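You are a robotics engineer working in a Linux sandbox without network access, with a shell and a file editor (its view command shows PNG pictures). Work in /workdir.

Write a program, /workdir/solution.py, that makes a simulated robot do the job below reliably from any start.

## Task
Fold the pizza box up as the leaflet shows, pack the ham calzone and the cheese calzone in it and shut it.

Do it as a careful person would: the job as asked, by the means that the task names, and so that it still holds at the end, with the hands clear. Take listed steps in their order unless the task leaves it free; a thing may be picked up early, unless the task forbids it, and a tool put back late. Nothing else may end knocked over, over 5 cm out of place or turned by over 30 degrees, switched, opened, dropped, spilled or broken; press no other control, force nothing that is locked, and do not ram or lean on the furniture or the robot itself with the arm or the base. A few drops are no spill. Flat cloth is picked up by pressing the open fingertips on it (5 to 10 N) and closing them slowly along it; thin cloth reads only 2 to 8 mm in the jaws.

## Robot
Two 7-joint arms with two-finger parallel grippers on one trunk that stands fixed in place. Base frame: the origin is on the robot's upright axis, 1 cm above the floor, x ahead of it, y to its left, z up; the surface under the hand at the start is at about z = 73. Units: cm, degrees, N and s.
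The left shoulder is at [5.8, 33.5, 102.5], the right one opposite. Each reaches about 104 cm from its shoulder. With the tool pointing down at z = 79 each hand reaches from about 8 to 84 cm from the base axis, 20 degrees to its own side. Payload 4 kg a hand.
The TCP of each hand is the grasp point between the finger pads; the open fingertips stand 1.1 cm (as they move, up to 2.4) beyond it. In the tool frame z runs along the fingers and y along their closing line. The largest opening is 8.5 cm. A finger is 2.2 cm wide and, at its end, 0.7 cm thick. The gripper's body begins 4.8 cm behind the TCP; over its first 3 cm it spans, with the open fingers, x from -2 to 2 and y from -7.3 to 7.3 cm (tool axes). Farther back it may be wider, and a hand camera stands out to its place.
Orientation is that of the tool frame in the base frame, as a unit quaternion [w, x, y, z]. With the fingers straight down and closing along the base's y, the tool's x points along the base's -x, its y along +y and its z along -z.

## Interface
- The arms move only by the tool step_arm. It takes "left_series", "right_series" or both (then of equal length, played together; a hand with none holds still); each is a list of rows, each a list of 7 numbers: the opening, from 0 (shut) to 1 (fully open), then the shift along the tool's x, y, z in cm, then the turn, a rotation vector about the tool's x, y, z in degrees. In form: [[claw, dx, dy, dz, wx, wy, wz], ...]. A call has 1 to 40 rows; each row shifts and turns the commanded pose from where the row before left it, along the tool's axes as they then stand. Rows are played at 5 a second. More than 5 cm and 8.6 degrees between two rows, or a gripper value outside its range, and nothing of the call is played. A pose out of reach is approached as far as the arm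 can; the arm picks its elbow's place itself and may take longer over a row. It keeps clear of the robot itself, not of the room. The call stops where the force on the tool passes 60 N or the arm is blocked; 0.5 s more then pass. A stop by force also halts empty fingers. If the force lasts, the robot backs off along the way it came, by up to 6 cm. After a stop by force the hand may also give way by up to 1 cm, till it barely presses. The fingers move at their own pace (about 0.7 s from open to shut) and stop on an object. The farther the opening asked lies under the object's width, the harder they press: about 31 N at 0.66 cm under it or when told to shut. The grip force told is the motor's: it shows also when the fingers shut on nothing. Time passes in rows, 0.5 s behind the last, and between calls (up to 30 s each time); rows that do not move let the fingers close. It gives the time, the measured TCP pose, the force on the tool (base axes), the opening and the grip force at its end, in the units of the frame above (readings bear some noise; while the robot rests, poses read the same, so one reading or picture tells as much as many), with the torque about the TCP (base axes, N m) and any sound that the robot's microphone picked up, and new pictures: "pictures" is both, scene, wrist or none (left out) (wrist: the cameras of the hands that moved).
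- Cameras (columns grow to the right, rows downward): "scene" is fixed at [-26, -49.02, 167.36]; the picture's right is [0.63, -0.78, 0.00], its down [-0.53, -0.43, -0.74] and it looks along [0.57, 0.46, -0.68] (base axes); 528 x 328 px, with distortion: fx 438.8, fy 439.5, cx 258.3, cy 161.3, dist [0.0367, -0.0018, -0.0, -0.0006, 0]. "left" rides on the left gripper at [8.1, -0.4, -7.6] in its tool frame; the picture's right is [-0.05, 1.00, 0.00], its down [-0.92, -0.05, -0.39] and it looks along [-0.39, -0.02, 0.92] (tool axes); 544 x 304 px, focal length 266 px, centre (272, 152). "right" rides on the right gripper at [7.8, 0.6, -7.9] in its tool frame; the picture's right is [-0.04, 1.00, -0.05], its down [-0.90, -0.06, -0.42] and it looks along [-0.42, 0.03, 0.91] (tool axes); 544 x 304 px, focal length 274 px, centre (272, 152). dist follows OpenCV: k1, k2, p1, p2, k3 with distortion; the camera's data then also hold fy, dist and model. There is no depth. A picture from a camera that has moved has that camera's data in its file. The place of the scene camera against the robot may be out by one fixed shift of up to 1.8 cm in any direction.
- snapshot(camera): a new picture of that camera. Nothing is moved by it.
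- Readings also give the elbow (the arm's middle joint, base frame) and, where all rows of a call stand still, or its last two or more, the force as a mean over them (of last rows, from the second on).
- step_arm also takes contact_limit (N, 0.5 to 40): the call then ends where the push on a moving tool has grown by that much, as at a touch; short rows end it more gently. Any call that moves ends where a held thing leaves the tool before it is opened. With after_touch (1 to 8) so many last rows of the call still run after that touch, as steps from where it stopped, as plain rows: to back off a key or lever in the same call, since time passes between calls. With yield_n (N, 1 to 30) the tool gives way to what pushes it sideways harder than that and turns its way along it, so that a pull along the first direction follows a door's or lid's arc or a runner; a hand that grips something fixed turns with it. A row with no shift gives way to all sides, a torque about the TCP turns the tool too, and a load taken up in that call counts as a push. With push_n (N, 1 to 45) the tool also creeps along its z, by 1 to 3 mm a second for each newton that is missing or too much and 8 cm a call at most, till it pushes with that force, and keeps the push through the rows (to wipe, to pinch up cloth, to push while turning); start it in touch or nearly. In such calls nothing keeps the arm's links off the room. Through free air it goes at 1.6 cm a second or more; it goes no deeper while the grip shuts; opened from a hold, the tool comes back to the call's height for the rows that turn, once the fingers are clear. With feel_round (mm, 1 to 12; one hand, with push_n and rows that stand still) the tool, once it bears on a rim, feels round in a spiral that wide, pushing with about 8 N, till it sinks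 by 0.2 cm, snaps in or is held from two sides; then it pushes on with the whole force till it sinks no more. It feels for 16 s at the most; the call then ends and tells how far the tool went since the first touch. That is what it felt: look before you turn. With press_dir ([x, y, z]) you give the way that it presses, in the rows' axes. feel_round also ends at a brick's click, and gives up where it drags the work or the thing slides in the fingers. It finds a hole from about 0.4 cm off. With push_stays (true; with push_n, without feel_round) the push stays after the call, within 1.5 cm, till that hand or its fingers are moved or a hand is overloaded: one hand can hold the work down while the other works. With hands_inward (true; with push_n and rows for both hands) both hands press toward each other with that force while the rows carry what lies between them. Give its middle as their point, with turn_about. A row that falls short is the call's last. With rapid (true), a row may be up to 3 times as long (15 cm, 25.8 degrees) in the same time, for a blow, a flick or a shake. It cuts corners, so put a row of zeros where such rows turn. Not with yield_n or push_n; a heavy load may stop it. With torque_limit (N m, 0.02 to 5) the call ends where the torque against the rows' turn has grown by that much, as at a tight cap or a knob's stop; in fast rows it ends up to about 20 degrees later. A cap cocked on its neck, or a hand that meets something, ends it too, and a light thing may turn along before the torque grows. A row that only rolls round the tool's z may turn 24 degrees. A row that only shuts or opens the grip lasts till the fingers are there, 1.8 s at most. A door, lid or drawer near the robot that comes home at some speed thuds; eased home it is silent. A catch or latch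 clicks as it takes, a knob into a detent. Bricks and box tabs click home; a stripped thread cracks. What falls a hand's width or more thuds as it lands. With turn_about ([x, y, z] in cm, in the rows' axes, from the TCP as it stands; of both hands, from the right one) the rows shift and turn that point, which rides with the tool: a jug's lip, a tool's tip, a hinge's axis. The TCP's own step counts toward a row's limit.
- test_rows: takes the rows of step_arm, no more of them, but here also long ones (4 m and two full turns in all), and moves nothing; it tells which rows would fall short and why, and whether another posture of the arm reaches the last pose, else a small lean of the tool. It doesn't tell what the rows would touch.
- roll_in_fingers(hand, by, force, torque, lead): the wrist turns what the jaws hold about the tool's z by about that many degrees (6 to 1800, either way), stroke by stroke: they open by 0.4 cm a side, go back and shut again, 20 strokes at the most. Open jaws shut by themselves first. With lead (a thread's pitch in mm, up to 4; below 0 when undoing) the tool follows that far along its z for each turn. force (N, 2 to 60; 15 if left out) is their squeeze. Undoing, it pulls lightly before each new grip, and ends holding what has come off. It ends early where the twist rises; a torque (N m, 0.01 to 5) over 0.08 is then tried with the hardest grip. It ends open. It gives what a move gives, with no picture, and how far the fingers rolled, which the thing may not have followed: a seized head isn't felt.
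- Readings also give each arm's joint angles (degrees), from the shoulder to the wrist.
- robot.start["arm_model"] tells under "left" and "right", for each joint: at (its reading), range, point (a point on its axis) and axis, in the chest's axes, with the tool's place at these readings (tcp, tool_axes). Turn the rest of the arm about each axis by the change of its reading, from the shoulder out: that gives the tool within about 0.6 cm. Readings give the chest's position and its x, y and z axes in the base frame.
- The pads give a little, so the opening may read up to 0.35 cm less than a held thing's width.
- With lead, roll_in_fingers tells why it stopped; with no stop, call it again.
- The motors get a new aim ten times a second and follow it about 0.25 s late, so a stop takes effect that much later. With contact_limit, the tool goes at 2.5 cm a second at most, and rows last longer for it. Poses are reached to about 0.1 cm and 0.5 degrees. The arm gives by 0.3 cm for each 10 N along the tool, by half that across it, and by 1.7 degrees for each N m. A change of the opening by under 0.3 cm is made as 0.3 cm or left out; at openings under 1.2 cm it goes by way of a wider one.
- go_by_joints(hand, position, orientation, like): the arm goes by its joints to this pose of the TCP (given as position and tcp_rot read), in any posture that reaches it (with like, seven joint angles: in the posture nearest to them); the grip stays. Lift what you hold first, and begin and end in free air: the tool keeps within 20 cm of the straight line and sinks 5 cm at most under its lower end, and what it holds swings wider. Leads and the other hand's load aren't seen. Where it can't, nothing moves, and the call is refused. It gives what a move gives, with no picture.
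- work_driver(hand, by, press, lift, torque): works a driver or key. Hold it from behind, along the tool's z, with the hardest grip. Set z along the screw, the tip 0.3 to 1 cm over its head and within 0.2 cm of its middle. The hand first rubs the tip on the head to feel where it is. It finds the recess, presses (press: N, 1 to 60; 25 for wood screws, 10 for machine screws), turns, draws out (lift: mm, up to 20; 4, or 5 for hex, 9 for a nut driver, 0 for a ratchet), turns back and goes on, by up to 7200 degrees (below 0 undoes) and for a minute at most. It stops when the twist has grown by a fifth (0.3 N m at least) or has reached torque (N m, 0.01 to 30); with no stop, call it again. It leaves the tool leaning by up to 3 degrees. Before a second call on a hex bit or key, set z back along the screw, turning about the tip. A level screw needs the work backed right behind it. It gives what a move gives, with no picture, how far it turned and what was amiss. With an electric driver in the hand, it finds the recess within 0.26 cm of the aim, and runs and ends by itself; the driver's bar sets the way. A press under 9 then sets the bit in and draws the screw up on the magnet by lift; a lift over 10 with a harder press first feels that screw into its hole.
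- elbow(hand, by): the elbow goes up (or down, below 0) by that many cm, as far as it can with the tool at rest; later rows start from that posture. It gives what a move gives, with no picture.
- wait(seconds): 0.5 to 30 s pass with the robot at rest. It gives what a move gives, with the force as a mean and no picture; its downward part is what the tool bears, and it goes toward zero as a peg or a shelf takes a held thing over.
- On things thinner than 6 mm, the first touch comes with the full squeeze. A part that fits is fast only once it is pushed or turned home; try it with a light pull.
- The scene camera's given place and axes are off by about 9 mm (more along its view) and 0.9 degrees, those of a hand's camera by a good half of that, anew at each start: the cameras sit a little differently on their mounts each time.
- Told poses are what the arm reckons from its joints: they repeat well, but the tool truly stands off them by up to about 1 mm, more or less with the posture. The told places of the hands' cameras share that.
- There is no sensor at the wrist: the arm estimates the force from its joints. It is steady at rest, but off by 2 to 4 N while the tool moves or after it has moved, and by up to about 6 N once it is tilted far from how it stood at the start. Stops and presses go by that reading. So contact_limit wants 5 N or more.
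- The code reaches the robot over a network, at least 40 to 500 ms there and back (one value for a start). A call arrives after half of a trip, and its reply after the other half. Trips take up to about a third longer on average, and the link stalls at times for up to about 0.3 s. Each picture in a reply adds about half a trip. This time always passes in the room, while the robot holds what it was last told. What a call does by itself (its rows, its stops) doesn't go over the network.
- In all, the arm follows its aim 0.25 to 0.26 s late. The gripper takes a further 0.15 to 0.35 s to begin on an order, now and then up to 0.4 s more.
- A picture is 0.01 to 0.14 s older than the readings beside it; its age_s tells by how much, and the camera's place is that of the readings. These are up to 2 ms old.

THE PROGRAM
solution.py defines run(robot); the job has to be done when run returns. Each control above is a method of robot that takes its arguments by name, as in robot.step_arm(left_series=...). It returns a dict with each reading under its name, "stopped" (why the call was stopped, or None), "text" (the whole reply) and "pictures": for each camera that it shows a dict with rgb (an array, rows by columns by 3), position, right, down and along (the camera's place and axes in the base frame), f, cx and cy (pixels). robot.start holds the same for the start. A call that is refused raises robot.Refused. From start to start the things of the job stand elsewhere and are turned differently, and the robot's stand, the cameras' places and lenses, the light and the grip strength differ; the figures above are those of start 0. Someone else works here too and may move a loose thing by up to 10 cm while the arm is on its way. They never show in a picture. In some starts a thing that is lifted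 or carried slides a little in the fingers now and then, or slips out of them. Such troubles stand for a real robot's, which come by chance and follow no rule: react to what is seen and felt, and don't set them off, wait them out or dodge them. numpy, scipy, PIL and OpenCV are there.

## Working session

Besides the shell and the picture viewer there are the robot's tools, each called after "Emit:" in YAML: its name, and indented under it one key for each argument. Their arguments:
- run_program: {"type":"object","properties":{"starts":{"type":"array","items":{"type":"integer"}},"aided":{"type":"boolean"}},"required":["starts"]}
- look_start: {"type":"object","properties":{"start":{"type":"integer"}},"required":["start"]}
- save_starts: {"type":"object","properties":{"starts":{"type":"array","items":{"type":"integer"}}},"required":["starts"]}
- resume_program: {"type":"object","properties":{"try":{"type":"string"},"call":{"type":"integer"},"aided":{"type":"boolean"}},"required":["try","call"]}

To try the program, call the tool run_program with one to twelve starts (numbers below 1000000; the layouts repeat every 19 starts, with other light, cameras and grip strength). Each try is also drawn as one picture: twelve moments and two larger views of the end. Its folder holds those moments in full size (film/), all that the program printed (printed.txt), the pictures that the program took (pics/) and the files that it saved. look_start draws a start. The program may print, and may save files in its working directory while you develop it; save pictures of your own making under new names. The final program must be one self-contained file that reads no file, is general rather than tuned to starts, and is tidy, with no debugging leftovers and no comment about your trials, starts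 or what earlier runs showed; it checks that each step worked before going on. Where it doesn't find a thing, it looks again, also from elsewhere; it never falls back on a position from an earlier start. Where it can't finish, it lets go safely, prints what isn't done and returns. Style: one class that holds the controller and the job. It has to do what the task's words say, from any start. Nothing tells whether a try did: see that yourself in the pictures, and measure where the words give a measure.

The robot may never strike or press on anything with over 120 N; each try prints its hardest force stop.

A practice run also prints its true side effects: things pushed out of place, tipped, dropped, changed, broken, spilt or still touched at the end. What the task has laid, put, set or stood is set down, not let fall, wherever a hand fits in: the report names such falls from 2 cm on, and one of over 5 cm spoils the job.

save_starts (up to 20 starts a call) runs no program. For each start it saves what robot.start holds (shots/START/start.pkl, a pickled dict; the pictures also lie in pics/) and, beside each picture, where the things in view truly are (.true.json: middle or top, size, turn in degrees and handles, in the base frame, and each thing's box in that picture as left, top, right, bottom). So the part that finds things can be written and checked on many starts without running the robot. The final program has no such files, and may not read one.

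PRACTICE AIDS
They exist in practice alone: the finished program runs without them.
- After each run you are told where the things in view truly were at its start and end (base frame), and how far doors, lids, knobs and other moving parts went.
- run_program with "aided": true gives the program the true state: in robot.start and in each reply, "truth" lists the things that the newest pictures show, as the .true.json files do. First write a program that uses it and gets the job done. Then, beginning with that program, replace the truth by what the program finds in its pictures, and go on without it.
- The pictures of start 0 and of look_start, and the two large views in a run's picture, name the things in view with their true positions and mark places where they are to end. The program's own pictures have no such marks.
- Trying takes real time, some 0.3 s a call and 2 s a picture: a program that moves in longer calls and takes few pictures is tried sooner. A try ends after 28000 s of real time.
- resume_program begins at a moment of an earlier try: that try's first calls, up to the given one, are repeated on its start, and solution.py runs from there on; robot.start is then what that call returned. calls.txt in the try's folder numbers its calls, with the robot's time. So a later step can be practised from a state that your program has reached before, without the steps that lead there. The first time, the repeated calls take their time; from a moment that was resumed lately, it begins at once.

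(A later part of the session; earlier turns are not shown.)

```bash
cd /workdir && cat src/20_motion.py
```

```text
    # ---- Moving the hands ----

    def pose(self, hand):
        w, x, y, z = self.reading[hand + "_tcp_rot"]
        return np.array(self.reading[hand + "_position"], float), Rotation.from_quat([x, y, z, w]).as_matrix()

    def force(self, hand):
        return np.array(self.reading[hand + "_wrist_force"], float)

    def rows(self, hand, poses, pace):
        """Rows that lead in straight lines through poses (place, axes and maybe opening), at most `pace` cm each."""
        rows = []
        for goal, goal_axes, *opening in poses:
            (place, axes), width = self.aim[hand], self.opening[hand]
            widen = opening[0] - width if opening else 0
            spin = Rotation.from_matrix(axes.T @ goal_axes).as_rotvec(degrees=True)
            count = int(np.ceil(max(1, norm(goal - place) / pace, abs(widen) / pace, norm(spin) / 8)))
            for step in range(count):
                shift = (axes @ turn(spin, step / count)).T @ (goal - place)
                claw = np.clip((width + widen * (step + 1) / count) / JAW_STROKE, 0, 1)
                rows.append([claw, *(shift / count), *(spin / count)])
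            self.aim[hand], self.opening[hand] = (goal, goal_axes), width + widen
        return np.array(rows).tolist()

    def glide(self, hand, poses=(), pace=3.0, rest=0, **options):
        """Moves through the poses and rests for some rows. Returns False where a touch or a slip ended the move."""
        if len(poses):
            balls = self.balls_along(hand, [self.pose(hand), *poses])
            for gaps in self.gap(balls, self.balls_now(OTHER[hand]), RADII), self.room_gap(balls):
                if gaps.min() < min(gaps[0] - 0.3, -0.7):
                    raise RuntimeError(f"the {hand} arm has no room for its move")
        rows = self.rows(hand, poses, pace)
        return self.play({hand: rows + self.rows(hand, [self.aim[hand]] * rest, pace)}, **options)

    def play(self, rows, **options):
        for first in range(0, max(map(len, rows.values())), 40):
            series = {hand + "_series": rows[hand][first:first + 40] for hand in rows}
            self.reading = self.robot.step_arm(**series, **options)
            self.clicks += (self.reading.get("heard") or "").count("click")
            stop = self.reading["stopped"] or next((key for key in self.reading if "out of reach" in key), None)
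            if stop:
                self.aim = {each: self.pose(each) for each in HANDS}
                if "as much as was asked" in stop or "left the tool" in stop:
                    return False
                raise RuntimeError(stop)
        return True

    def set_jaws(self, hand, width):
        if abs(width - self.opening[hand]) > 0.05:
            self.opening[hand] = float(np.clip(width, 0, JAW_STROKE))
            self.glide(hand, rest=2)

    def pin(self, hand, pose, force=38):
        """Comes down on the card at this pose and keeps pressing it straight on the table."""
        place, axes = pose
        press = dict(push_n=force, push_stays=True, press_dir=(axes.T @ -Z).tolist())
        self.glide(hand, [(place + Z * 0.8, axes)])
        self.glide(hand, rest=6, **press)
        for _ in range(3):
            sideways = self.force(hand) * (1, 1, 0)
            if norm(sideways) > 6 or self.force(hand)[2] < 0.9 * force:
                self.glide(hand, [(self.aim[hand][0] + sideways / ARM_STIFFNESS, axes)], pace=0.4, rest=2, **press)
        self.relief = (place - self.aim[hand][0]) * (1, 1, 0) + Z * force / ARM_STIFFNESS
        self.aim[hand] = self.pose(hand)
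        self.pinning = hand
        if self.force(hand)[2] < force / 2:
            raise RuntimeError("the holding hand does not bear on the box")

    def unpin(self):
        """Takes the holding hand's push back the way it was built up, so that the box is not dragged."""
        hand, self.pinning = self.pinning, None
        if hand:
            place, axes = self.aim[hand] = self.pose(hand)
            self.glide(hand, [(place + self.relief, axes), (place + self.relief + Z, axes)], pace=0.8)
            self.aim[hand] = self.pose(hand)

    def rise(self, hand, height=8):
        """Lifts the fingertips to this height over the table, straight up or along the tool, as there is more room."""
        place, axes = self.pose(hand)
        missing = self.table + height - (place + TIP * axes[:, 2])[2]
        if missing > 1.2:
            ways = [[(place + way * missing * part, axes) for part in (0.5, 1)] for way in (Z, axes[:, 2] / axes[2, 2])]
            balls = np.array([self.balls_along(hand, way) for way in ways])
            gaps = np.minimum(self.gap(balls, self.balls_now(OTHER[hand]), RADII), self.room_gap(balls))
            best = np.minimum(gaps.min(1), 1.5).argmax()
            self.stand_aside(OTHER[hand], balls[best], 0)
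            self.glide(hand, ways[best][-1:])

    def let_go(self):
        """Opens the jaws a little from what they hold; a calzone is first set down."""
        hand = self.gripping
        if hand:
            place, axes = self.pose(hand)
            drop = (place + TIP * axes[:, 2])[2] - self.table - BOARD
            if self.opening[hand] > 3 and self.reading[hand + "_finger_force"] > 1 and drop > 1.5:
                self.glide(hand, [(place - Z * drop, axes)], pace=0.5, contact_limit=5)
            self.gripping = None
            self.set_jaws(hand, max(self.reading[hand + "_width"] + 0.9, 2.5))

    def free_hands(self):
        """Takes both hands off the work, the higher one first."""
        self.unpin()
        self.let_go()
        for hand in sorted(HANDS, key=lambda each: -self.pose(each)[0][2]):
            self.rise(hand)
            self.set_jaws(hand, 0)

    # ---- The arms' postures and what they may hit ----

    def solve_arm(self, hand, places, axes, swivels):
        """Joint angles and elbows for tool poses, with the elbow swung to the left by `swivels`."""
        shoulder = self.shoulder[hand]
        reach = places - WRIST_TO_TCP * axes[..., 2] - shoulder
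        span, ahead = norm(reach)[..., None], unit(reach)
        up = unit(Z - ahead * ahead[..., 2:])
        foot = np.minimum((UPPER_ARM ** 2 - FOREARM ** 2 + span ** 2) / (2 * span), UPPER_ARM - 1e-3)
        aside = up * cos(swivels)[..., None] + np.cross(up, ahead) * sin(swivels)[..., None]
        upper = foot * ahead + np.sqrt(UPPER_ARM ** 2 - foot ** 2) * aside
        u, f = unit(upper), unit(reach - upper)
        hinge = unit(np.cross(u, f))
        wrist = np.stack([np.cross(hinge, f), hinge, f], -2) @ axes
        joints = np.degrees(np.stack([
            np.arctan2(u[..., 1], u[..., 0]), np.arccos(u[..., 2]),
            np.arctan2(hinge[..., 2], -np.cross(hinge, u)[..., 2]), np.arccos(np.clip((u * f).sum(-1), -1, 1)),
            np.arctan2(wrist[..., 1, 2], wrist[..., 0, 2]), np.arccos(np.clip(wrist[..., 2, 2], -1, 1)),
            np.arctan2(-wrist[..., 2, 1], wrist[..., 2, 0])], -1))
        flipped = joints * [1, 1, 1, 1, 1, -1, 1] + [0, 0, 0, 0, 180, 0, 180]
        joints = np.where(abs(joints[..., 4:5]) > 100, flipped, joints)
        return (joints * JOINT_SENSE[hand] + 180) % 360 - 180, shoulder + upper

    def place_arm(self, hand, joints):
        """Tool poses and elbows for joint angles."""
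        q = np.moveaxis(joints * JOINT_SENSE[hand], -1, 0)
        upper = turn(Z, q[0]) @ turn(Y, q[1]) @ turn(Z, q[2])
        fore = upper @ turn(Y, q[3])
        axes = fore @ turn(Z, q[4]) @ turn(Y, q[5]) @ turn(Z, q[6] + 180)
        elbows = self.shoulder[hand] + UPPER_ARM * upper[..., 2]
        return elbows + FOREARM * fore[..., 2] + WRIST_TO_TCP * axes[..., 2], axes, elbows

    def posture(self, hand):
        """The model's joint angles and swivel that match the readings."""
        swivels = np.arange(-100.0, 101)
        joints, elbows = self.solve_arm(hand, *self.pose(hand), swivels)
        best = norm(elbows - self.reading[hand + "_elbow"]).argmin()
        read = np.array(self.reading[hand + "_joint angles"])
        twins = np.array([joints[best], joints[best] * [1, 1, 1, 1, 1, -1, 1] + [0, 0, 0, 0, 180, 0, 180]])
        offsets = (twins - read + 180) % 360 - 180
        return read + offsets[norm(offsets).argmin()], swivels[best]

    def balls(self, hand, places, axes, elbows):
        """Centres of the balls that cover the hand and the arm."""
        gripper = places[..., None, :] + HAND_BALLS[:, :3] @ np.swapaxes(axes, -1, -2)
        wrists, elbows = (places - WRIST_TO_TCP * axes[..., 2])[..., None, :], elbows[..., None, :]
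        fore = wrists + (elbows - wrists) * np.linspace(0.2, 1, 5)[:, None]
        upper = elbows + (self.shoulder[hand] - elbows) * np.linspace(0.2, 0.6, 3)[:, None]
        return np.concatenate([np.broadcast_to(gripper, fore.shape[:-2] + gripper.shape[-2:]), fore, upper], -2)

    def balls_now(self, hand):
        return self.balls(hand, *self.pose(hand), np.array(self.reading[hand + "_elbow"]))

    def balls_along(self, hand, poses):
        places, axes = np.array([pose[0] for pose in poses]), np.array([pose[1] for pose in poses])
        return self.balls(hand, places, axes, self.solve_arm(hand, places, axes, self.posture(hand)[1])[1])

    @staticmethod
    def gap(balls, others, other_radii, first=0):
        """Least distance from each set of an arm's balls (from the `first` on) to some other balls."""
        radii, balls = RADII[first:balls.shape[-2]], balls[..., first:, :]
        squares = (balls ** 2).sum(-1)[..., None] + (others ** 2).sum(-1) - 2 * balls @ others.T
        return ((np.sqrt(np.maximum(squares, 0)) - other_radii).min(-1, initial=99) - radii).min(-1)

    def distance(self, points, kind=""):
        """How far each point is from the nearest obstacle of a kind; obstacles are bounded by planes."""
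        gaps = np.full(points.shape[:-1], 99.0)
        for name, planes in self.obstacles.items():
            if kind in name:
                gaps = np.minimum(gaps, (points @ planes[:, :3].T - planes[:, 3]).max(-1))
        return gaps

    def room_gap(self, balls):
        """Least distance from each set of an arm's balls to the room. Only the fingers may come near the table."""
        return np.minimum((self.distance(balls) - RADII).min(-1), (balls[..., 2] - self.table - RADII)[..., 4:].min(-1))

    def postures(self, hand, places, axes, costs):
        """The usable postures for candidate strokes (n, key poses, ...), cheapest first."""
        index, swivels = np.repeat(np.arange(len(places)), len(SWIVELS)), np.tile(SWIVELS, len(places))
        joints, elbows = self.solve_arm(hand, places[index], axes[index], swivels[:, None])
        slack = np.minimum((JOINT_LIMIT - abs(joints)).min((1, 2)), joints[..., 3].min(1) - 24)
        keep = (slack > 0) & (abs(np.diff(joints, axis=1)) < 90).all((1, 2))
        index, swivels, joints, elbows, slack = index[keep], swivels[keep], joints[keep], elbows[keep], slack[keep]
        balls = self.balls(hand, places[index], axes[index], elbows)
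        gaps = self.room_gap(balls).min(1)
        costs = (np.asarray(costs)[index] + (swivels / 45) ** 2 + np.maximum(0, 1 - slack / 15)
                 + np.maximum(0, 2 - gaps / 2) + np.maximum(0, 2 - abs(joints[..., 5]).min(1) / 10)
                 + abs(joints[:, 0] - self.reading[hand + "_joint angles"]).max(1) / 150)
        order = [i for i in costs.argsort() if gaps[i] > 0.5]
        return SimpleNamespace(index=index[order], swivels=swivels[order], balls=balls[order], costs=costs[order])

    def routes(self, hand, pose, swivel):
        """Yields chains of joint angles that lead to a pose without touching anything, shortest first."""
        start, start_swivel = self.posture(hand)
        goal = self.solve_arm(hand, *pose, np.array(swivel))[0]
        others, card = self.balls_now(OTHER[hand]), self.to_base(self.card_points(self.folds))

        def gaps(joints):
            balls = self.balls(hand, *self.place_arm(hand, joints))
            return np.stack([self.room_gap(balls) - 1.5, self.gap(balls, others, RADII) - 1.5,
                             self.gap(balls, card, 1.0), balls[..., 0, 2] - self.table - 5,
                             (JOINT_LIMIT + 5 - abs(joints)).min(-1), joints[..., 3] - 15], -1)

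        def lifted(joints, end, end_swivel):
            place, axes = end
            home = unit((self.shoulder[hand] - place) * (1, 1, 0))
            shifts = np.array([Z * rise + home * back for rise, back in product((0, 5, 12, 20), (0, 7, 16))])
            vias = self.solve_arm(hand, place + shifts, axes, np.array(end_swivel))[0]
            return np.vstack([joints, vias[1:]])

        def clear(a, b):
            key = a.tobytes() + b.tobytes()
            if key not in known:
                known[key] = (gaps(np.linspace(a, b, int(abs(b - a).max() / 2) + 3)) > least).all()
            return known[key]

        known, (at_start, at_goal) = {}, gaps(np.array([start, goal]))
        least = np.minimum(np.minimum(at_start, np.maximum(at_goal, -1.2)) - 0.3, 0)
        chains = []
        for out, back in product(lifted(start, self.pose(hand), start_swivel), lifted(goal, pose, swivel)):
            for middle in (out, np.r_[out[:6], back[6]], np.r_[back[:6], out[6]]):
                chain = np.array([start, out, middle, back, goal])
                chains.append(chain[np.r_[True, np.diff(chain, axis=0).any(1)]])
        chains.sort(key=lambda chain: (abs(np.diff(chain, axis=0)).max(1) + 20).sum())
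        return (chain[1:] for chain in chains if all(map(clear, chain, chain[1:])))

    def try_travel(self, hand, pose, swivel):
        """Takes the hand through free air to a pose. Returns whether there was a way."""
        chain = next(self.routes(hand, pose, swivel), None)
        for joints in () if chain is None else chain:
            self.swing(hand, joints)
        return chain is not None

    def swing(self, hand, joints):
        """Goes straight to these joint angles, or else leads the tool along the same way by rows."""
        places, turns, _ = self.place_arm(hand, np.linspace(self.posture(hand)[0], joints, 9)[1:])
        try:
            self.reading = self.robot.go_by_joints(
                hand=hand, position=places[-1].tolist(), like=joints.tolist(),
                orientation=np.roll(Rotation.from_matrix(turns[-1]).as_quat(), 1).tolist())
        except self.robot.Refused:
            self.glide(hand, list(zip(places, turns)))
        self.aim[hand] = places[-1], turns[-1]
        if self.reading["stopped"]:
            self.aim = {each: self.pose(each) for each in HANDS}
            raise RuntimeError(f"the {hand} arm was stopped on its way")

    def stand_aside(self, hand, keep_clear, margin):
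        """Parks the hand at least `margin` away from the other arm's balls in all postures of `keep_clear`."""
        others, radii = keep_clear.reshape(-1, 3), np.tile(RADII, len(keep_clear))
        if hand in (self.pinning, self.gripping) or self.gap(self.balls_now(hand), others, radii) > margin:
            return
        place, axes = self.pose(hand)
        heading = np.degrees(np.arctan2(axes[1, 0], axes[0, 0]))
        spots = [(self.shoulder[hand] * (1, 1, 0) + (x, y, self.table + z), attitude(angle)) for x, y, z, angle in
                 product(range(24, 60, 8), range(-32, 33, 8), (14, 24, 36), (heading, -60, 0, 60))]
        places, turns = (np.array(part)[:, None] for part in zip(*spots))
        found = self.postures(hand, places, turns, norm(places[:, 0] - place) / 15)
        free = np.minimum(self.gap(found.balls[:, 0], others, radii) - margin,
                          self.gap(found.balls[:, 0], self.balls_now(OTHER[hand]), RADII)) > 2
        for i in np.flatnonzero(free)[:25]:
            if self.try_travel(hand, spots[found.index[i]], found.swivels[i]):
                return
        raise RuntimeError(f"the {hand} hand finds no room to stand aside")

    def travel(self, hand, pose, swivel, stroke_balls):
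        """Takes the hand to the pose where a stroke begins; the other hand makes way unless it holds the box."""
        self.stand_aside(OTHER[hand], stroke_balls, 1.5)
        if not self.try_travel(hand, pose, swivel):
            self.stand_aside(OTHER[hand], np.vstack([stroke_balls, [self.balls_now(hand)]]), 9)
            if not self.try_travel(hand, pose, swivel):
                raise RuntimeError(f"the {hand} hand finds no free way")
```

```bash
cd /workdir && cat src/30_box.py
```

```text
    # ---- The box as a model ----

    def to_base(self, points):
        return np.asarray(points, float) @ turn(Z, self.box[2]).T + (*self.box[:2], self.table)

    def to_box(self, points):
        return (np.asarray(points, float) - (*self.box[:2], self.table)) @ turn(Z, self.box[2])

    def spread(self, boxes, points):
        """Where box points lie in the base frame for each of many poses of the box."""
        return points @ turn(Z, -boxes[..., 2]) + (boxes * (1, 1, 0) + Z * self.table)[..., None, :]

    @staticmethod
    def panels(folds):
        """The outline of each panel in the box frame, at the middle of the card, for these fold angles."""
        front, top, inner = -HALF - WALL, -HALF - WALL - WALL_TOP, -HALF - WALL - WALL_TOP - INNER_WALL
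        back, edge = HALF + WALL, HALF + WALL

        def mirrored(*half):
            return list(half) + [(-x, y) for x, y in reversed(half)]

        # name: parent, a point on the crease, the way out from it, outline
        parts = {
            "floor": (None, None, None, mirrored((HALF, -HALF), (HALF, HALF))),
            "front": ("floor", (0, -HALF), -Y, mirrored((HALF, -HALF), (HALF, front))),
            "top": ("front", (0, front), -Y, mirrored((7.3, front), (7.3, top))),
            "inner": ("top", (0, top), -Y, mirrored((7.3, top), (7.1, inner), (5.8, inner), (5.6, inner - 0.27),
                                                    (2.7, inner - 0.27), (2.5, inner))),
            "back": ("floor", (0, HALF), Y, mirrored((HALF, HALF), (HALF, back))),
            "lid": ("back", (0, back), Y, mirrored((LID_HALF, back), (LID_HALF, LID_END))),
            "flap": ("lid", (0, LID_END), Y, mirrored((6.7, LID_END), (5.5, LID_END + FLAP)))}
        for sx in (-1, 1):
            side = [(HALF, -EAR_CREASE), (edge, -EAR_CREASE), (edge, EAR_CREASE), (HALF, EAR_CREASE)]
            wing = [(LID_HALF, 12.4), (8.5, 12.9), (9.6, 14.0), (10.3, 15.2), (LID_HALF + WING, 16.3),
                    (LID_HALF + WING, 24.2), (LID_HALF, 25.4)]
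            parts[f"side{sx}"] = "floor", (sx * HALF, 0), sx * X, np.array(side) * (sx, 1)
            parts[f"wing{sx}"] = "lid", (sx * LID_HALF, 0), sx * X, np.array(wing) * (sx, 1)
            for sy, end in ((-1, EAR_CREASE + FRONT_EAR), (1, EAR_CREASE + BACK_EAR)):
                ear = [(7.8, EAR_CREASE), (7.8, end), (10.8, end), (11.8, end - 2), (11.8, EAR_CREASE)]
                parts[f"ear{sx}{sy}"] = f"side{sx}", (0, sy * EAR_CREASE), sy * Y, np.array(ear) * (sx, sy)
        outlines = {}
        for name, (_, _, _, outline) in parts.items():
            points, link = np.c_[outline, np.full(len(outline), CARD / 2)], name
            while link != "floor":
                parent, crease, out, _ = parts[link]
                pivot = np.r_[crease, CARD / 2]
                points, link = (points - pivot) @ turn(np.cross(out, Z), folds[link]).T + pivot, parent
            outlines[name] = points
        return outlines

    def card_points(self, folds):
        """Points on the rims of the panels that stand off the table."""
        points = np.vstack([along_line(outline, 1.2) for outline in self.panels(folds).values()])
        return points[points[:, 2] > 1.5]

    def finger(self, point, axes, facing=(0, 0, 0)):
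        """The pose that puts the shut fingers' tip on a box point: its lowest rim, or the one toward `facing`."""
        lead = axes.T @ (facing - Z / 2)
        rim = np.clip(lead[:2] * 8, -1, 1) * (FINGER_WIDTH / 2, FINGER_THICKNESS)
        axes = turn(Z, self.box[2]) @ axes
        return self.to_base(point) - axes @ (*rim, TIP), axes

    def jaws(self, point, axes, width):
        """The pose and opening that put the middle between the open fingertips on a box point."""
        tip = TIP + 5.715 * (np.sqrt(1 - (width / 11.43 - 0.103) ** 2) - 0.9947)
        axes = turn(Z, self.box[2]) @ axes
        return self.to_base(point) - axes[:, 2] * tip, axes, width

    # ---- Planning: a stroke is a list of key poses, with a cost and a tag that names it ----

    def pin_choices(self, spots, folds):
        """Poses that put the lowest corner of the shut fingers on a spot (x, y, z, cost) and keep off raised card."""
        leans = [(0, 0)] + list(product((14, 26, 38), range(0, 360, 30)))
        choices = list(product(range(0, 360, 45), leans))
        axes = np.array([attitude(heading, *lean) for heading, lean in choices])
        corners = np.c_[np.clip(-8 * axes[:, 2, :2], -1, 1) * (FINGER_WIDTH / 2, FINGER_THICKNESS),
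                        np.full(len(axes), TIP)]
        spots = np.repeat(np.array(spots, float), len(axes), 0)
        copies = len(spots) // len(axes)
        places = spots[:, :3] - np.tile(np.einsum("nij,nj->ni", axes, corners), (copies, 1))
        costs = spots[:, 3] + np.tile([(lean / 30) ** 2 for _, (lean, _) in choices], copies)
        axes = np.tile(axes, (copies, 1, 1))
        balls = places[:, None] + HAND_BALLS[:, :3] @ np.swapaxes(axes, 1, 2)
        card = np.vstack([self.card_points(each) for each in folds])
        keep = self.gap(balls, card, 0.9, first=0 if spots[0, 2] < 1 else 2) > 0
        keep &= self.on_table(self.to_base(spots[:, :3]), 1.5)
        return self.to_base(places[keep])[:, None], turn(Z, self.box[2]) @ axes[keep, None], costs[keep]

    @staticmethod
    def stacked(strokes):
        places, axes = (np.array([[pose[part] for pose in poses] for poses, _, _ in strokes]) for part in (0, 1))
        return places, axes, [cost for _, cost, _ in strokes]

    def plan_solo(self, strokes, hands=HANDS):
        """Picks the hand and the stroke that suit each other best."""
        best = SimpleNamespace(cost=np.inf)
        for hand in hands if strokes else ():
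            work = self.postures(hand, *self.stacked(strokes))
            if len(work.costs) and work.costs[0] < best.cost:
                poses, _, tag = strokes[work.index[0]]
                best = SimpleNamespace(cost=work.costs[0], hand=hand, poses=poses, tag=tag, swivel=work.swivels[0],
                                       balls=work.balls[0], pin=None)
        return best

    def pick_pin(self, pins, hold, stroke_balls, limit=np.inf):
        """The best of the holder's postures that leaves room for a stroke of the other arm, or None."""
        alive = np.arange(min(np.searchsorted(hold.costs, limit), 1200))
        gaps = np.full(len(alive), 99.0)
        for balls in stroke_balls[::-1]:
            gaps = np.minimum(gaps, self.gap(hold.balls[alive, 0], balls, RADII))
            alive, gaps = alive[gaps > 0.3], gaps[gaps > 0.3]
        arms = self.gap(hold.balls[alive, 0], stroke_balls[-1, WRIST_BALL:], RADII[WRIST_BALL:], first=WRIST_BALL)
        costs = hold.costs[alive] + np.maximum(0, 2.5 - gaps) + np.maximum(0, 2 - arms / 4)
        if costs.min(initial=np.inf) >= limit:
            return None
        best = alive[costs.argmin()]
        return SimpleNamespace(cost=costs.min(), swivel=hold.swivels[best], balls=hold.balls[best],
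                               pose=(pins[0][hold.index[best], 0], pins[1][hold.index[best], 0]))

    def plan_pair(self, strokes, pins, hands=HANDS, alone=0):
        """Picks a hand, a stroke and a pin for the other hand. The first `alone` poses are passed without the pin."""
        best = SimpleNamespace(cost=np.inf)
        for hand in hands if strokes else ():
            work = self.postures(hand, *self.stacked(strokes))
            if not len(work.costs) or work.costs[0] > best.cost:
                continue
            hold = self.postures(OTHER[hand], *pins)
            for index, swivel, balls, cost in zip(work.index, work.swivels, work.balls, work.costs):
                pin = self.pick_pin(pins, hold, balls[alone:], best.cost - cost)
                if pin:
                    poses, _, tag = strokes[index]
                    best = SimpleNamespace(cost=cost + pin.cost, hand=hand, poses=poses, tag=tag, swivel=swivel,
                                           balls=balls, pin=pin)
        return best

    def take_places(self, plan):
        """Brings the working hand to where its stroke begins, after the other has pinned the box if that is planned."""
        if plan.cost == np.inf:
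            raise RuntimeError("the work is out of reach")
        if plan.pin:
            holder, (place, axes), balls = OTHER[plan.hand], plan.pin.pose, plan.pin.balls
            self.travel(holder, (place + Z * 8, axes), plan.pin.swivel, np.vstack([balls, balls + Z * 8]))
            self.track_box([holder])
            self.pin(holder, plan.pin.pose)
        self.travel(plan.hand, plan.poses[0][:2], plan.swivel, plan.balls)
```

```bash
cd /workdir && cat src/40_fold.py
```

```text
    # ---- Folding: each step yields its plan, and goes on once the hands have taken their places ----

    def plan_stroke(self, points, choices, spots, support, **after):
        """Plans a stroke through box points. The `support` point has to lie on the table."""
        strokes = [([self.finger(point, axes) for point in points], cost, axes)
                   for axes, cost in choices if self.on_table(self.to_base(support))]
        return self.plan_pair(strokes, self.pin_choices(spots, [self.folds, self.folds | after]))

    def at_crease(self, crease, out, axes):
        """Two ways to name a pose of the finger's leading rim: by distance and height, or behind a tilted panel."""
        axes = turn(np.cross(out, Z), 2) @ axes

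        def at(far, high):
            return self.finger(np.r_[crease, high] + out * far, axes, -out)

        def behind(angle, radius):
            return at(radius * cos(angle) + CARD / 2 * sin(angle), radius * sin(angle) + CARD / 2 * (1 - cos(angle)))

        return at, behind

    def bear_on_edge(self, hand, at, far, high, force=20):
        """Pushes an edge toward its crease until it bears with this force. Returns the distance aimed at."""
        out = at(1, 0)[0] - at(0, 0)[0]
        for _ in range(4):
            self.glide(hand, [at(far, high)], pace=0.4, rest=1)
            far += self.follow_holder() @ -out
            missing = force - self.force(hand) @ out
            if missing < 3:
                return far
            far -= min(missing / ARM_STIFFNESS, 0.7)
        raise RuntimeError("the finger finds no hold on the card's edge")

    def raise_panel(self, name, crease, out, length, peak, spots):
        """Lifts a flat panel by friction on its edge, then bends it over to `peak` degrees."""
        keys = [np.r_[crease, high] + out * far for far, high in ((length + 2, 8), (length + 2, 0), (-2, 1.5))]
        heading = np.degrees(np.arctan2(out[1], out[0]))
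        choices = attitudes((heading, heading + 180), (heading - 90, heading + 90))
        hand, axes = yield self.plan_stroke(keys, choices, spots, np.r_[crease, 0] + out, **{name: 80})
        at, behind = self.at_crease(crease, out, axes)
        self.glide(hand, [at(length + 1, 6.5), at(length + 1, 0.8)])
        angle = max(self.folds[name], 0)
        if angle < 35:
            high = max(length * sin(angle) - 0.5, -0.05)
            self.glide(hand, [at(length + 0.6, high)], pace=0.4)
            radius = np.hypot(self.bear_on_edge(hand, at, length * cos(angle) - 1.1, high), high)
            self.glide(hand, [at(radius * cos(a), radius * sin(a) + min(a, 20) / 50)
                              for a in np.linspace(angle + 10, 60, 6)], pace=0.35)
            self.glide(hand, [at(length * 0.7, length * 0.9), at(length + 0.4, length * 0.55)], pace=0.6)
        self.glide(hand, [at(length + 0.4, 0.6), at(length * 0.85, 0.6),
                          *(behind(a, length - 0.9) for a in np.linspace(45, peak, 9))], pace=0.6, rest=10)
        self.glide(hand, [*(behind(a, length - 0.6) for a in np.linspace(peak, 70, 5)), at(length * 0.5, 7)], pace=0.9)

    def raise_side(self, sx):
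        spots = [(-sx * x, y, CARD, abs(y) / 4) for x, y in ((4.5, 0), (4.5, 3.5), (4.5, -3.5), (2.5, 0))]
        return self.raise_panel(f"side{sx}", (sx * HALF, 0), sx * X, WALL, 161, spots)

    def raise_wing(self, sx):
        spots = [(-sx * x, 20 + y, CARD, abs(y) / 4) for x, y in ((4, 0), (4, 3), (4, -3.5), (2.5, 0))]
        return self.raise_panel(f"wing{sx}", (sx * LID_HALF, 20), sx * X, WING, 168, spots)

    def raise_flap(self):
        spots = [(x, 15, CARD, abs(x) / 4) for x in (-3, -1.5, 0, 1.5, 3)]
        return self.raise_panel("flap", (0, LID_END), Y, FLAP, 112, spots)

    def turn_ear(self, sx, sy):
        """Sweeps an ear round the end of its side wall into the box."""
        keys = np.array([(12, 9, 8), (12, 9, 1.2), (4.6, 8.5, 1.2), (5, 5, 1.2)]) * (sx, sy, 1)
        spots = [(-sx * x, -sy * y, CARD, 0) for x, y in ((4.5, 0), (4, 4), (0, 4), (4, -3), (-3, 4))]
        hand, axes = yield self.plan_stroke(keys, attitudes(range(0, 360, 90), range(0, 360, 90), [14]), spots, (0, 0, 0))

        def behind(angle, high=1.2, gap=0.0):
            along, facing = np.array([-sx * sin(angle), sy * cos(angle), 0]), np.array([sx * cos(angle), sy * sin(angle), 0])
            gap += CARD / 2 + abs(facing @ axes)[:2] @ (FINGER_WIDTH / 2, FINGER_THICKNESS) + 3 * max(facing @ axes[:, 2], 0)
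            return self.jaws((sx * 7.75, sy * EAR_CREASE, high) + 3.2 * along + gap * facing, axes, 0)

        self.glide(hand, [behind(-30, 6.5, 1.5), behind(-30, gap=1.5)], pace=2)
        self.glide(hand, [behind(angle) for angle in np.linspace(-30, 155, 13)], pace=0.8, rest=6)
        self.glide(hand, [*(behind(angle) for angle in np.linspace(155, 80, 5)), behind(80, 7)], pace=1.2)

    def plan_front(self, far):
        keys = [(0, -far - 2, 8), (0, -far - 2, 0), (0, -9.5, 4)]
        spots = [(x, y, CARD, abs(x) / 8) for x, y in ((0, 3.5), (3, 3), (-3, 3), (0, 1))]
        return self.plan_stroke(keys, attitudes((90, 270), (0, 180)), spots, (0, 3.5 - far, 0))

    def crease_inner_wall(self):
        """Breaks the inner wall's crease while the front lies flat on the table."""
        hand, axes = yield self.plan_front(HALF + WALL + WALL_TOP + INNER_WALL)
        at, behind = self.at_crease((0, -HALF - WALL - WALL_TOP), -Y, axes)
        self.glide(hand, [at(5, 6), at(5, 0.5)])
        self.glide(hand, [at(4.8, -0.35), at(3.4, -0.35)], pace=0.4, rest=1)
        self.glide(hand, [at(3.3, 1.3)], pace=0.4)
        far = self.bear_on_edge(hand, at, 2.1, 1.3, force=23)
        self.glide(hand, [at(far - 0.5, 2.0), at(far - 0.7, 3.0)], pace=0.3)
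        self.glide(hand, [at(4.3, 2.2), at(4.3, 0.6)], pace=0.8)
        self.follow_holder()
        self.glide(hand, [at(3, 0.6), *(behind(a, 3.2) for a in np.linspace(45, 185, 9))], pace=0.6, rest=8)
        self.glide(hand, [*(behind(a, 3.4) for a in (150, 120, 90, 70)), at(2.5, 7)], pace=0.8)

    def raise_front(self):
        hand, axes = yield self.plan_front(HALF + WALL + WALL_TOP)
        at, behind = self.at_crease((0, -HALF), -Y, axes)
        self.glide(hand, [at(6.8, 6), at(6.4, 0.8)], pace=1.5)
        self.glide(hand, [at(5.75, -0.05)], pace=0.4)
        radius = self.bear_on_edge(hand, at, 4.0, -0.05, force=16)
        self.glide(hand, [behind(a, radius) for a in range(10, 51, 10)], pace=0.35)
        self.glide(hand, [behind(a, 4) for a in (60, 70, 80, 90)], pace=0.4, rest=5)
        self.glide(hand, [behind(70, 4.3), behind(50, 4.3), at(5.4, 3.5), at(5.4, 9)], pace=0.9)

    def follow_holder(self):
        """The pinned box goes along where the holding hand gives way."""
        place, axes = self.pose(self.pinning)
        shift = (place - self.aim[self.pinning][0]) * (1, 1, 0)
        self.box, self.aim[self.pinning] = self.box + shift, (place, axes)
        return shift

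    def astride(self, outer, inner, axes):
        """The pose and opening that put the two fingertips on these (y, z) points, a little toward the camera's side."""
        span, (y, z) = np.subtract(inner, outer), np.add(inner, outer) / 2
        middle = 2 * axes[0, 0], y, z + abs(axes[2, 0]) * FINGER_WIDTH / 2
        return self.jaws(middle, turn(X, np.degrees(np.arctan2(span[1], span[0]))) @ axes, norm(span))

    def roll_inner_wall(self):
        """Rolls the inner wall over the ears between the jaws; the other hand then presses the tabs home."""
        keys = ((-13, 9), (-5.8, 12.4)), ((-13, 2.8), (-5.8, 6.2)), ((-8.5, 4), (-2.5, 4)), ((-8, 1.9), (-6.7, 1.9))
        pins = self.pin_choices([(x, y, CARD, abs(x) / 8) for x, y in ((0, 3.5), (3, 3), (-3, 3), (0, 1.5))], [self.folds])
        presses = {sx: self.pin_choices([(-5 * sx, -7.2, 5, 0)], [self.after("top")]) for sx in (-1, 1)}
        strokes = [([self.astride(*key, axes) for key in keys], cost, axes)
                   for heading in (0, 180) for axes, cost in attitudes([heading], [heading], (12, 24))]
        plans = []
        for hand, (poses, cost, axes) in product(HANDS, strokes):
            press = self.plan_pair([(poses[-1:], cost, axes)], presses[round(axes[0, 0])], [hand])
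            plans.append(self.plan_pair([(poses, cost, axes)] if press.cost < np.inf else [], pins, [hand]))
            plans[-1].cost = max(plans[-1].cost, press.cost) - 1
        hand, axes = yield min(plans, key=lambda plan: plan.cost)
        self.set_jaws(hand, 8)
        self.glide(hand, [self.astride(*keys[1], axes)], pace=2)
        for tips in (((-8.6, 3.6), (-2.5, 6.8)), ((-8.6, 3.6), (-5.2, 5.6)), ((-8.6, 3.6), (-5.2, 4.6)),
                     ((-8.5, 3.3), (-5.4, 3.3)), ((-8.3, 2.4), (-6.0, 2.4)), keys[-1]):
            any(self.glide(hand, [self.astride(*tips, axes)], pace=0.4) for _ in range(3))
        self.seat_tabs(hand, presses[round(axes[0, 0])])

    def seat_tabs(self, hand, pins):
        """Pinches the doubled front wall, and presses on its top with the other hand until the tabs click."""
        self.gripping, self.clicks, presser = hand, 0, OTHER[hand]
        self.set_jaws(hand, 0)
        self.unpin()
        self.rise(presser)
        press = self.pick_pin(pins, self.postures(presser, *pins), self.balls_now(hand)[None])
        if not press:
            raise RuntimeError("the hand finds no room to press the tabs home")
        place, axes = press.pose
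        self.travel(presser, (place - 3 * axes[:, 2], axes), press.swivel, press.balls)
        self.pin(presser, press.pose, force=44)
        self.set_jaws(hand, 1.6)
        self.set_jaws(hand, 0)
        self.let_go()
        self.unpin()
        self.glide(presser, [(place - 5 * axes[:, 2] + 2 * unit(place - self.pose(hand)[0]), axes)])
        if not self.clicks:
            raise RuntimeError("the tabs did not click home")

    @staticmethod
    def on_lid(back, lid, far, deep):
        """The box point that lies `far` along the lid and `deep` on its inner side, for these fold angles."""
        return (0, HALF, CARD / 2) + turn(X, back) @ (Y * WALL + turn(X, lid) @ (0, far, deep))

    def crease_back(self):
        """Takes a wing in the jaws and swings the lid and the back wall up as one piece."""
        def holding(sx, axes, angle, back_off=0.0):
            axes = turn(X, min(angle, 40)) @ axes
            point = self.on_lid(angle, 0, 6.7, 1.2) + X * sx * (LID_HALF + 0.05) - axes[:, 2] * back_off
            return self.jaws(point, axes, 0)[:2]

        strokes = [([holding(sx, attitude(heading, lean, 90), *key) for key in ((0, 7), (0,), (55,), (30, 6))],
                    0, (sx, attitude(heading, lean, 90))) for sx, heading, lean in product((-1, 1), (90, 270), (10, 20))]
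        spots = [(x, y, CARD, 0) for x, y in product((-3.5, 0, 3.5), (-2.5, 1))]
        hand, (sx, axes) = yield self.plan_pair(strokes, self.pin_choices(spots, [self.folds | {"back": 90}]))
        self.set_jaws(hand, 2.5)
        self.glide(hand, [holding(sx, axes, 0, 6), holding(sx, axes, 0)], pace=1.5)
        self.gripping = hand
        self.set_jaws(hand, 0)
        self.glide(hand, [holding(sx, axes, angle) for angle in np.linspace(0, 55, 12)], rest=5)
        self.glide(hand, [holding(sx, axes, angle) for angle in np.linspace(55, 27, 6)])
        self.let_go()
        self.glide(hand, [holding(sx, axes, 27, 7)])

    def raise_back(self):
        """Pushes the lid from behind until the back wall stands and the lid's own crease is broken."""
        def behind(axes, angle, under, off=0.0):
            point = self.on_lid(min(angle, 90), max(angle - 90, 0), LID - under * (angle > 90), -CARD / 2)
            return self.finger(point + Y * off - Z * under * (angle <= 90), axes, -Y)

        keys = (20, -8, 3), (20, 3.5, 3), (90, 2), (140, 2)
        strokes = [([behind(axes, *key) for key in keys], cost, axes) for axes, cost in attitudes((90, 270), (0, 180))]
        spots = [(x, -7.3, WALL + CARD, abs(x) / 8) for x in (-3, 0, 3)]
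        hand, axes = yield self.plan_pair(strokes, self.pin_choices(spots, [self.folds | {"back": 90, "lid": 50}]))
        self.glide(hand, [behind(axes, *keys[1])])
        self.glide(hand, [behind(axes, a, np.interp(a, (20, 60), (3.5, 2))) for a in range(20, 141, 5)], pace=1, rest=10)
        self.glide(hand, [*(behind(axes, a, 2) for a in range(130, 50, -10)), behind(axes, 55, -6)], pace=1.5)

    def shut_lid(self):
        """Leads the lid down by its flap and tucks that in, while the other hand backs the box."""
        def on_flap(axes, back, lid, flap, far, rim, shift=(0, 0, 0)):
            spot = far * np.array([cos(flap), sin(flap)]) + CARD / 2 * np.array([sin(flap), -cos(flap)])
            return self.finger(self.on_lid(back, lid, LID + spot[0], spot[1]) + shift, axes, rim * Y)

        back, lid, flap = (self.folds[name] for name in ("back", "lid", "flap"))
        lead = [(back, lid, flap, 2.3, -1, (0, 2, 5)), (back, lid, flap, 2.3, -1, (0, 2, -0.5)), (58, 28, flap, 2.4, -1),
                (72, 34, flap, 2.6, -1), (86, 39, flap, 1.2, 1), (90, 50, flap + 3, 2.2, 1)]
        tuck = [(90, *angles, 2, 1, (0, ahead, 0)) for *angles, ahead in
                ((50, flap + 3, -0.4), (56, 72, -0.1), (63, 86, 0.1), (72, 104, 0.2), (81, 100, 0.2))]
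        supported = self.on_table(self.to_base(self.panels(self.folds)["floor"]), 1).all()
        strokes = [([on_flap(axes, *key) for key in (lead[0], lead[-1], tuck[-1])], cost, axes)
                   for axes, cost in attitudes((90, 270), (0, 180)) if supported]
        stops = [([self.finger((0, HALF + CARD / 2 - 0.4, 3.4), turn(X, -3) @ axes, -Y)], cost / 2, None)
                 for axes, cost in attitudes((90, 270), range(0, 181, 45))]
        plan = self.plan_pair(strokes, self.stacked(stops), alone=1)
        hand, axes = yield plan
        backer, (stop, stop_axes), rear = OTHER[hand], plan.pin.pose, turn(Z, self.box[2]) @ Y
        self.glide(hand, [on_flap(axes, *key) for key in lead], pace=0.6)
        if not self.try_travel(backer, (stop + 2 * rear + Z * 8, stop_axes), plan.pin.swivel):
            self.glide(hand, [on_flap(axes, *key) for key in lead[::-1]], pace=0.6)
            raise RuntimeError("the hand finds no way behind the box")
        self.glide(backer, [(stop + 2 * rear, stop_axes), (stop, stop_axes)], pace=0.8)
        self.glide(hand, [on_flap(axes, *key) for key in tuck], pace=0.4, rest=5)
        self.glide(hand, [(self.aim[hand][0] - 2 * rear, self.aim[hand][1])], pace=0.05)
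        self.glide(hand, [self.finger((0, y, 9), axes, Y) for y in (-8.5, -3.8)], pace=0.8)
        self.glide(hand, [self.finger((0, -3.8, WALL + CARD + 0.1), axes, Y)], pace=0.4, rest=5)
        self.glide(backer, [(stop + 2 * rear, stop_axes)], pace=0.8)

    def slide_box(self, way):
        """Takes a side wall in the jaws and slides the box over the table through a chain of poses."""
        def holding(sx, axes):
            place, axes = self.finger((sx * (HALF + 0.15), 0, 1.2), axes)
            place, axes = self.to_box(place), turn(Z, -self.box[2]) @ axes
            poses = list(zip(self.spread(way, place[None])[:, 0], turn(Z, way[:, 2]) @ axes))
            return [(poses[0][0] + Z * 7, poses[0][1]), *poses, (poses[-1][0] + Z * 7, poses[-1][1])]

        strokes = [(holding(sx, axes), cost, (sx, axes)) for sx in (-1, 1) if self.folds[f"side{sx}"] > 70
                   for axes, cost in attitudes((90, 270), (90, 270), [20])]
        hand, grip = yield self.plan_solo(strokes)
        way[0] = self.box
        poses = holding(*grip)
        self.set_jaws(hand, 2.5)
        self.glide(hand, poses[:2], pace=1.5)
        self.gripping = hand
        self.set_jaws(hand, 0)
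        self.glide(hand, poses[2:-1], pace=0.8, rest=2)
        self.box = way[-1]
```

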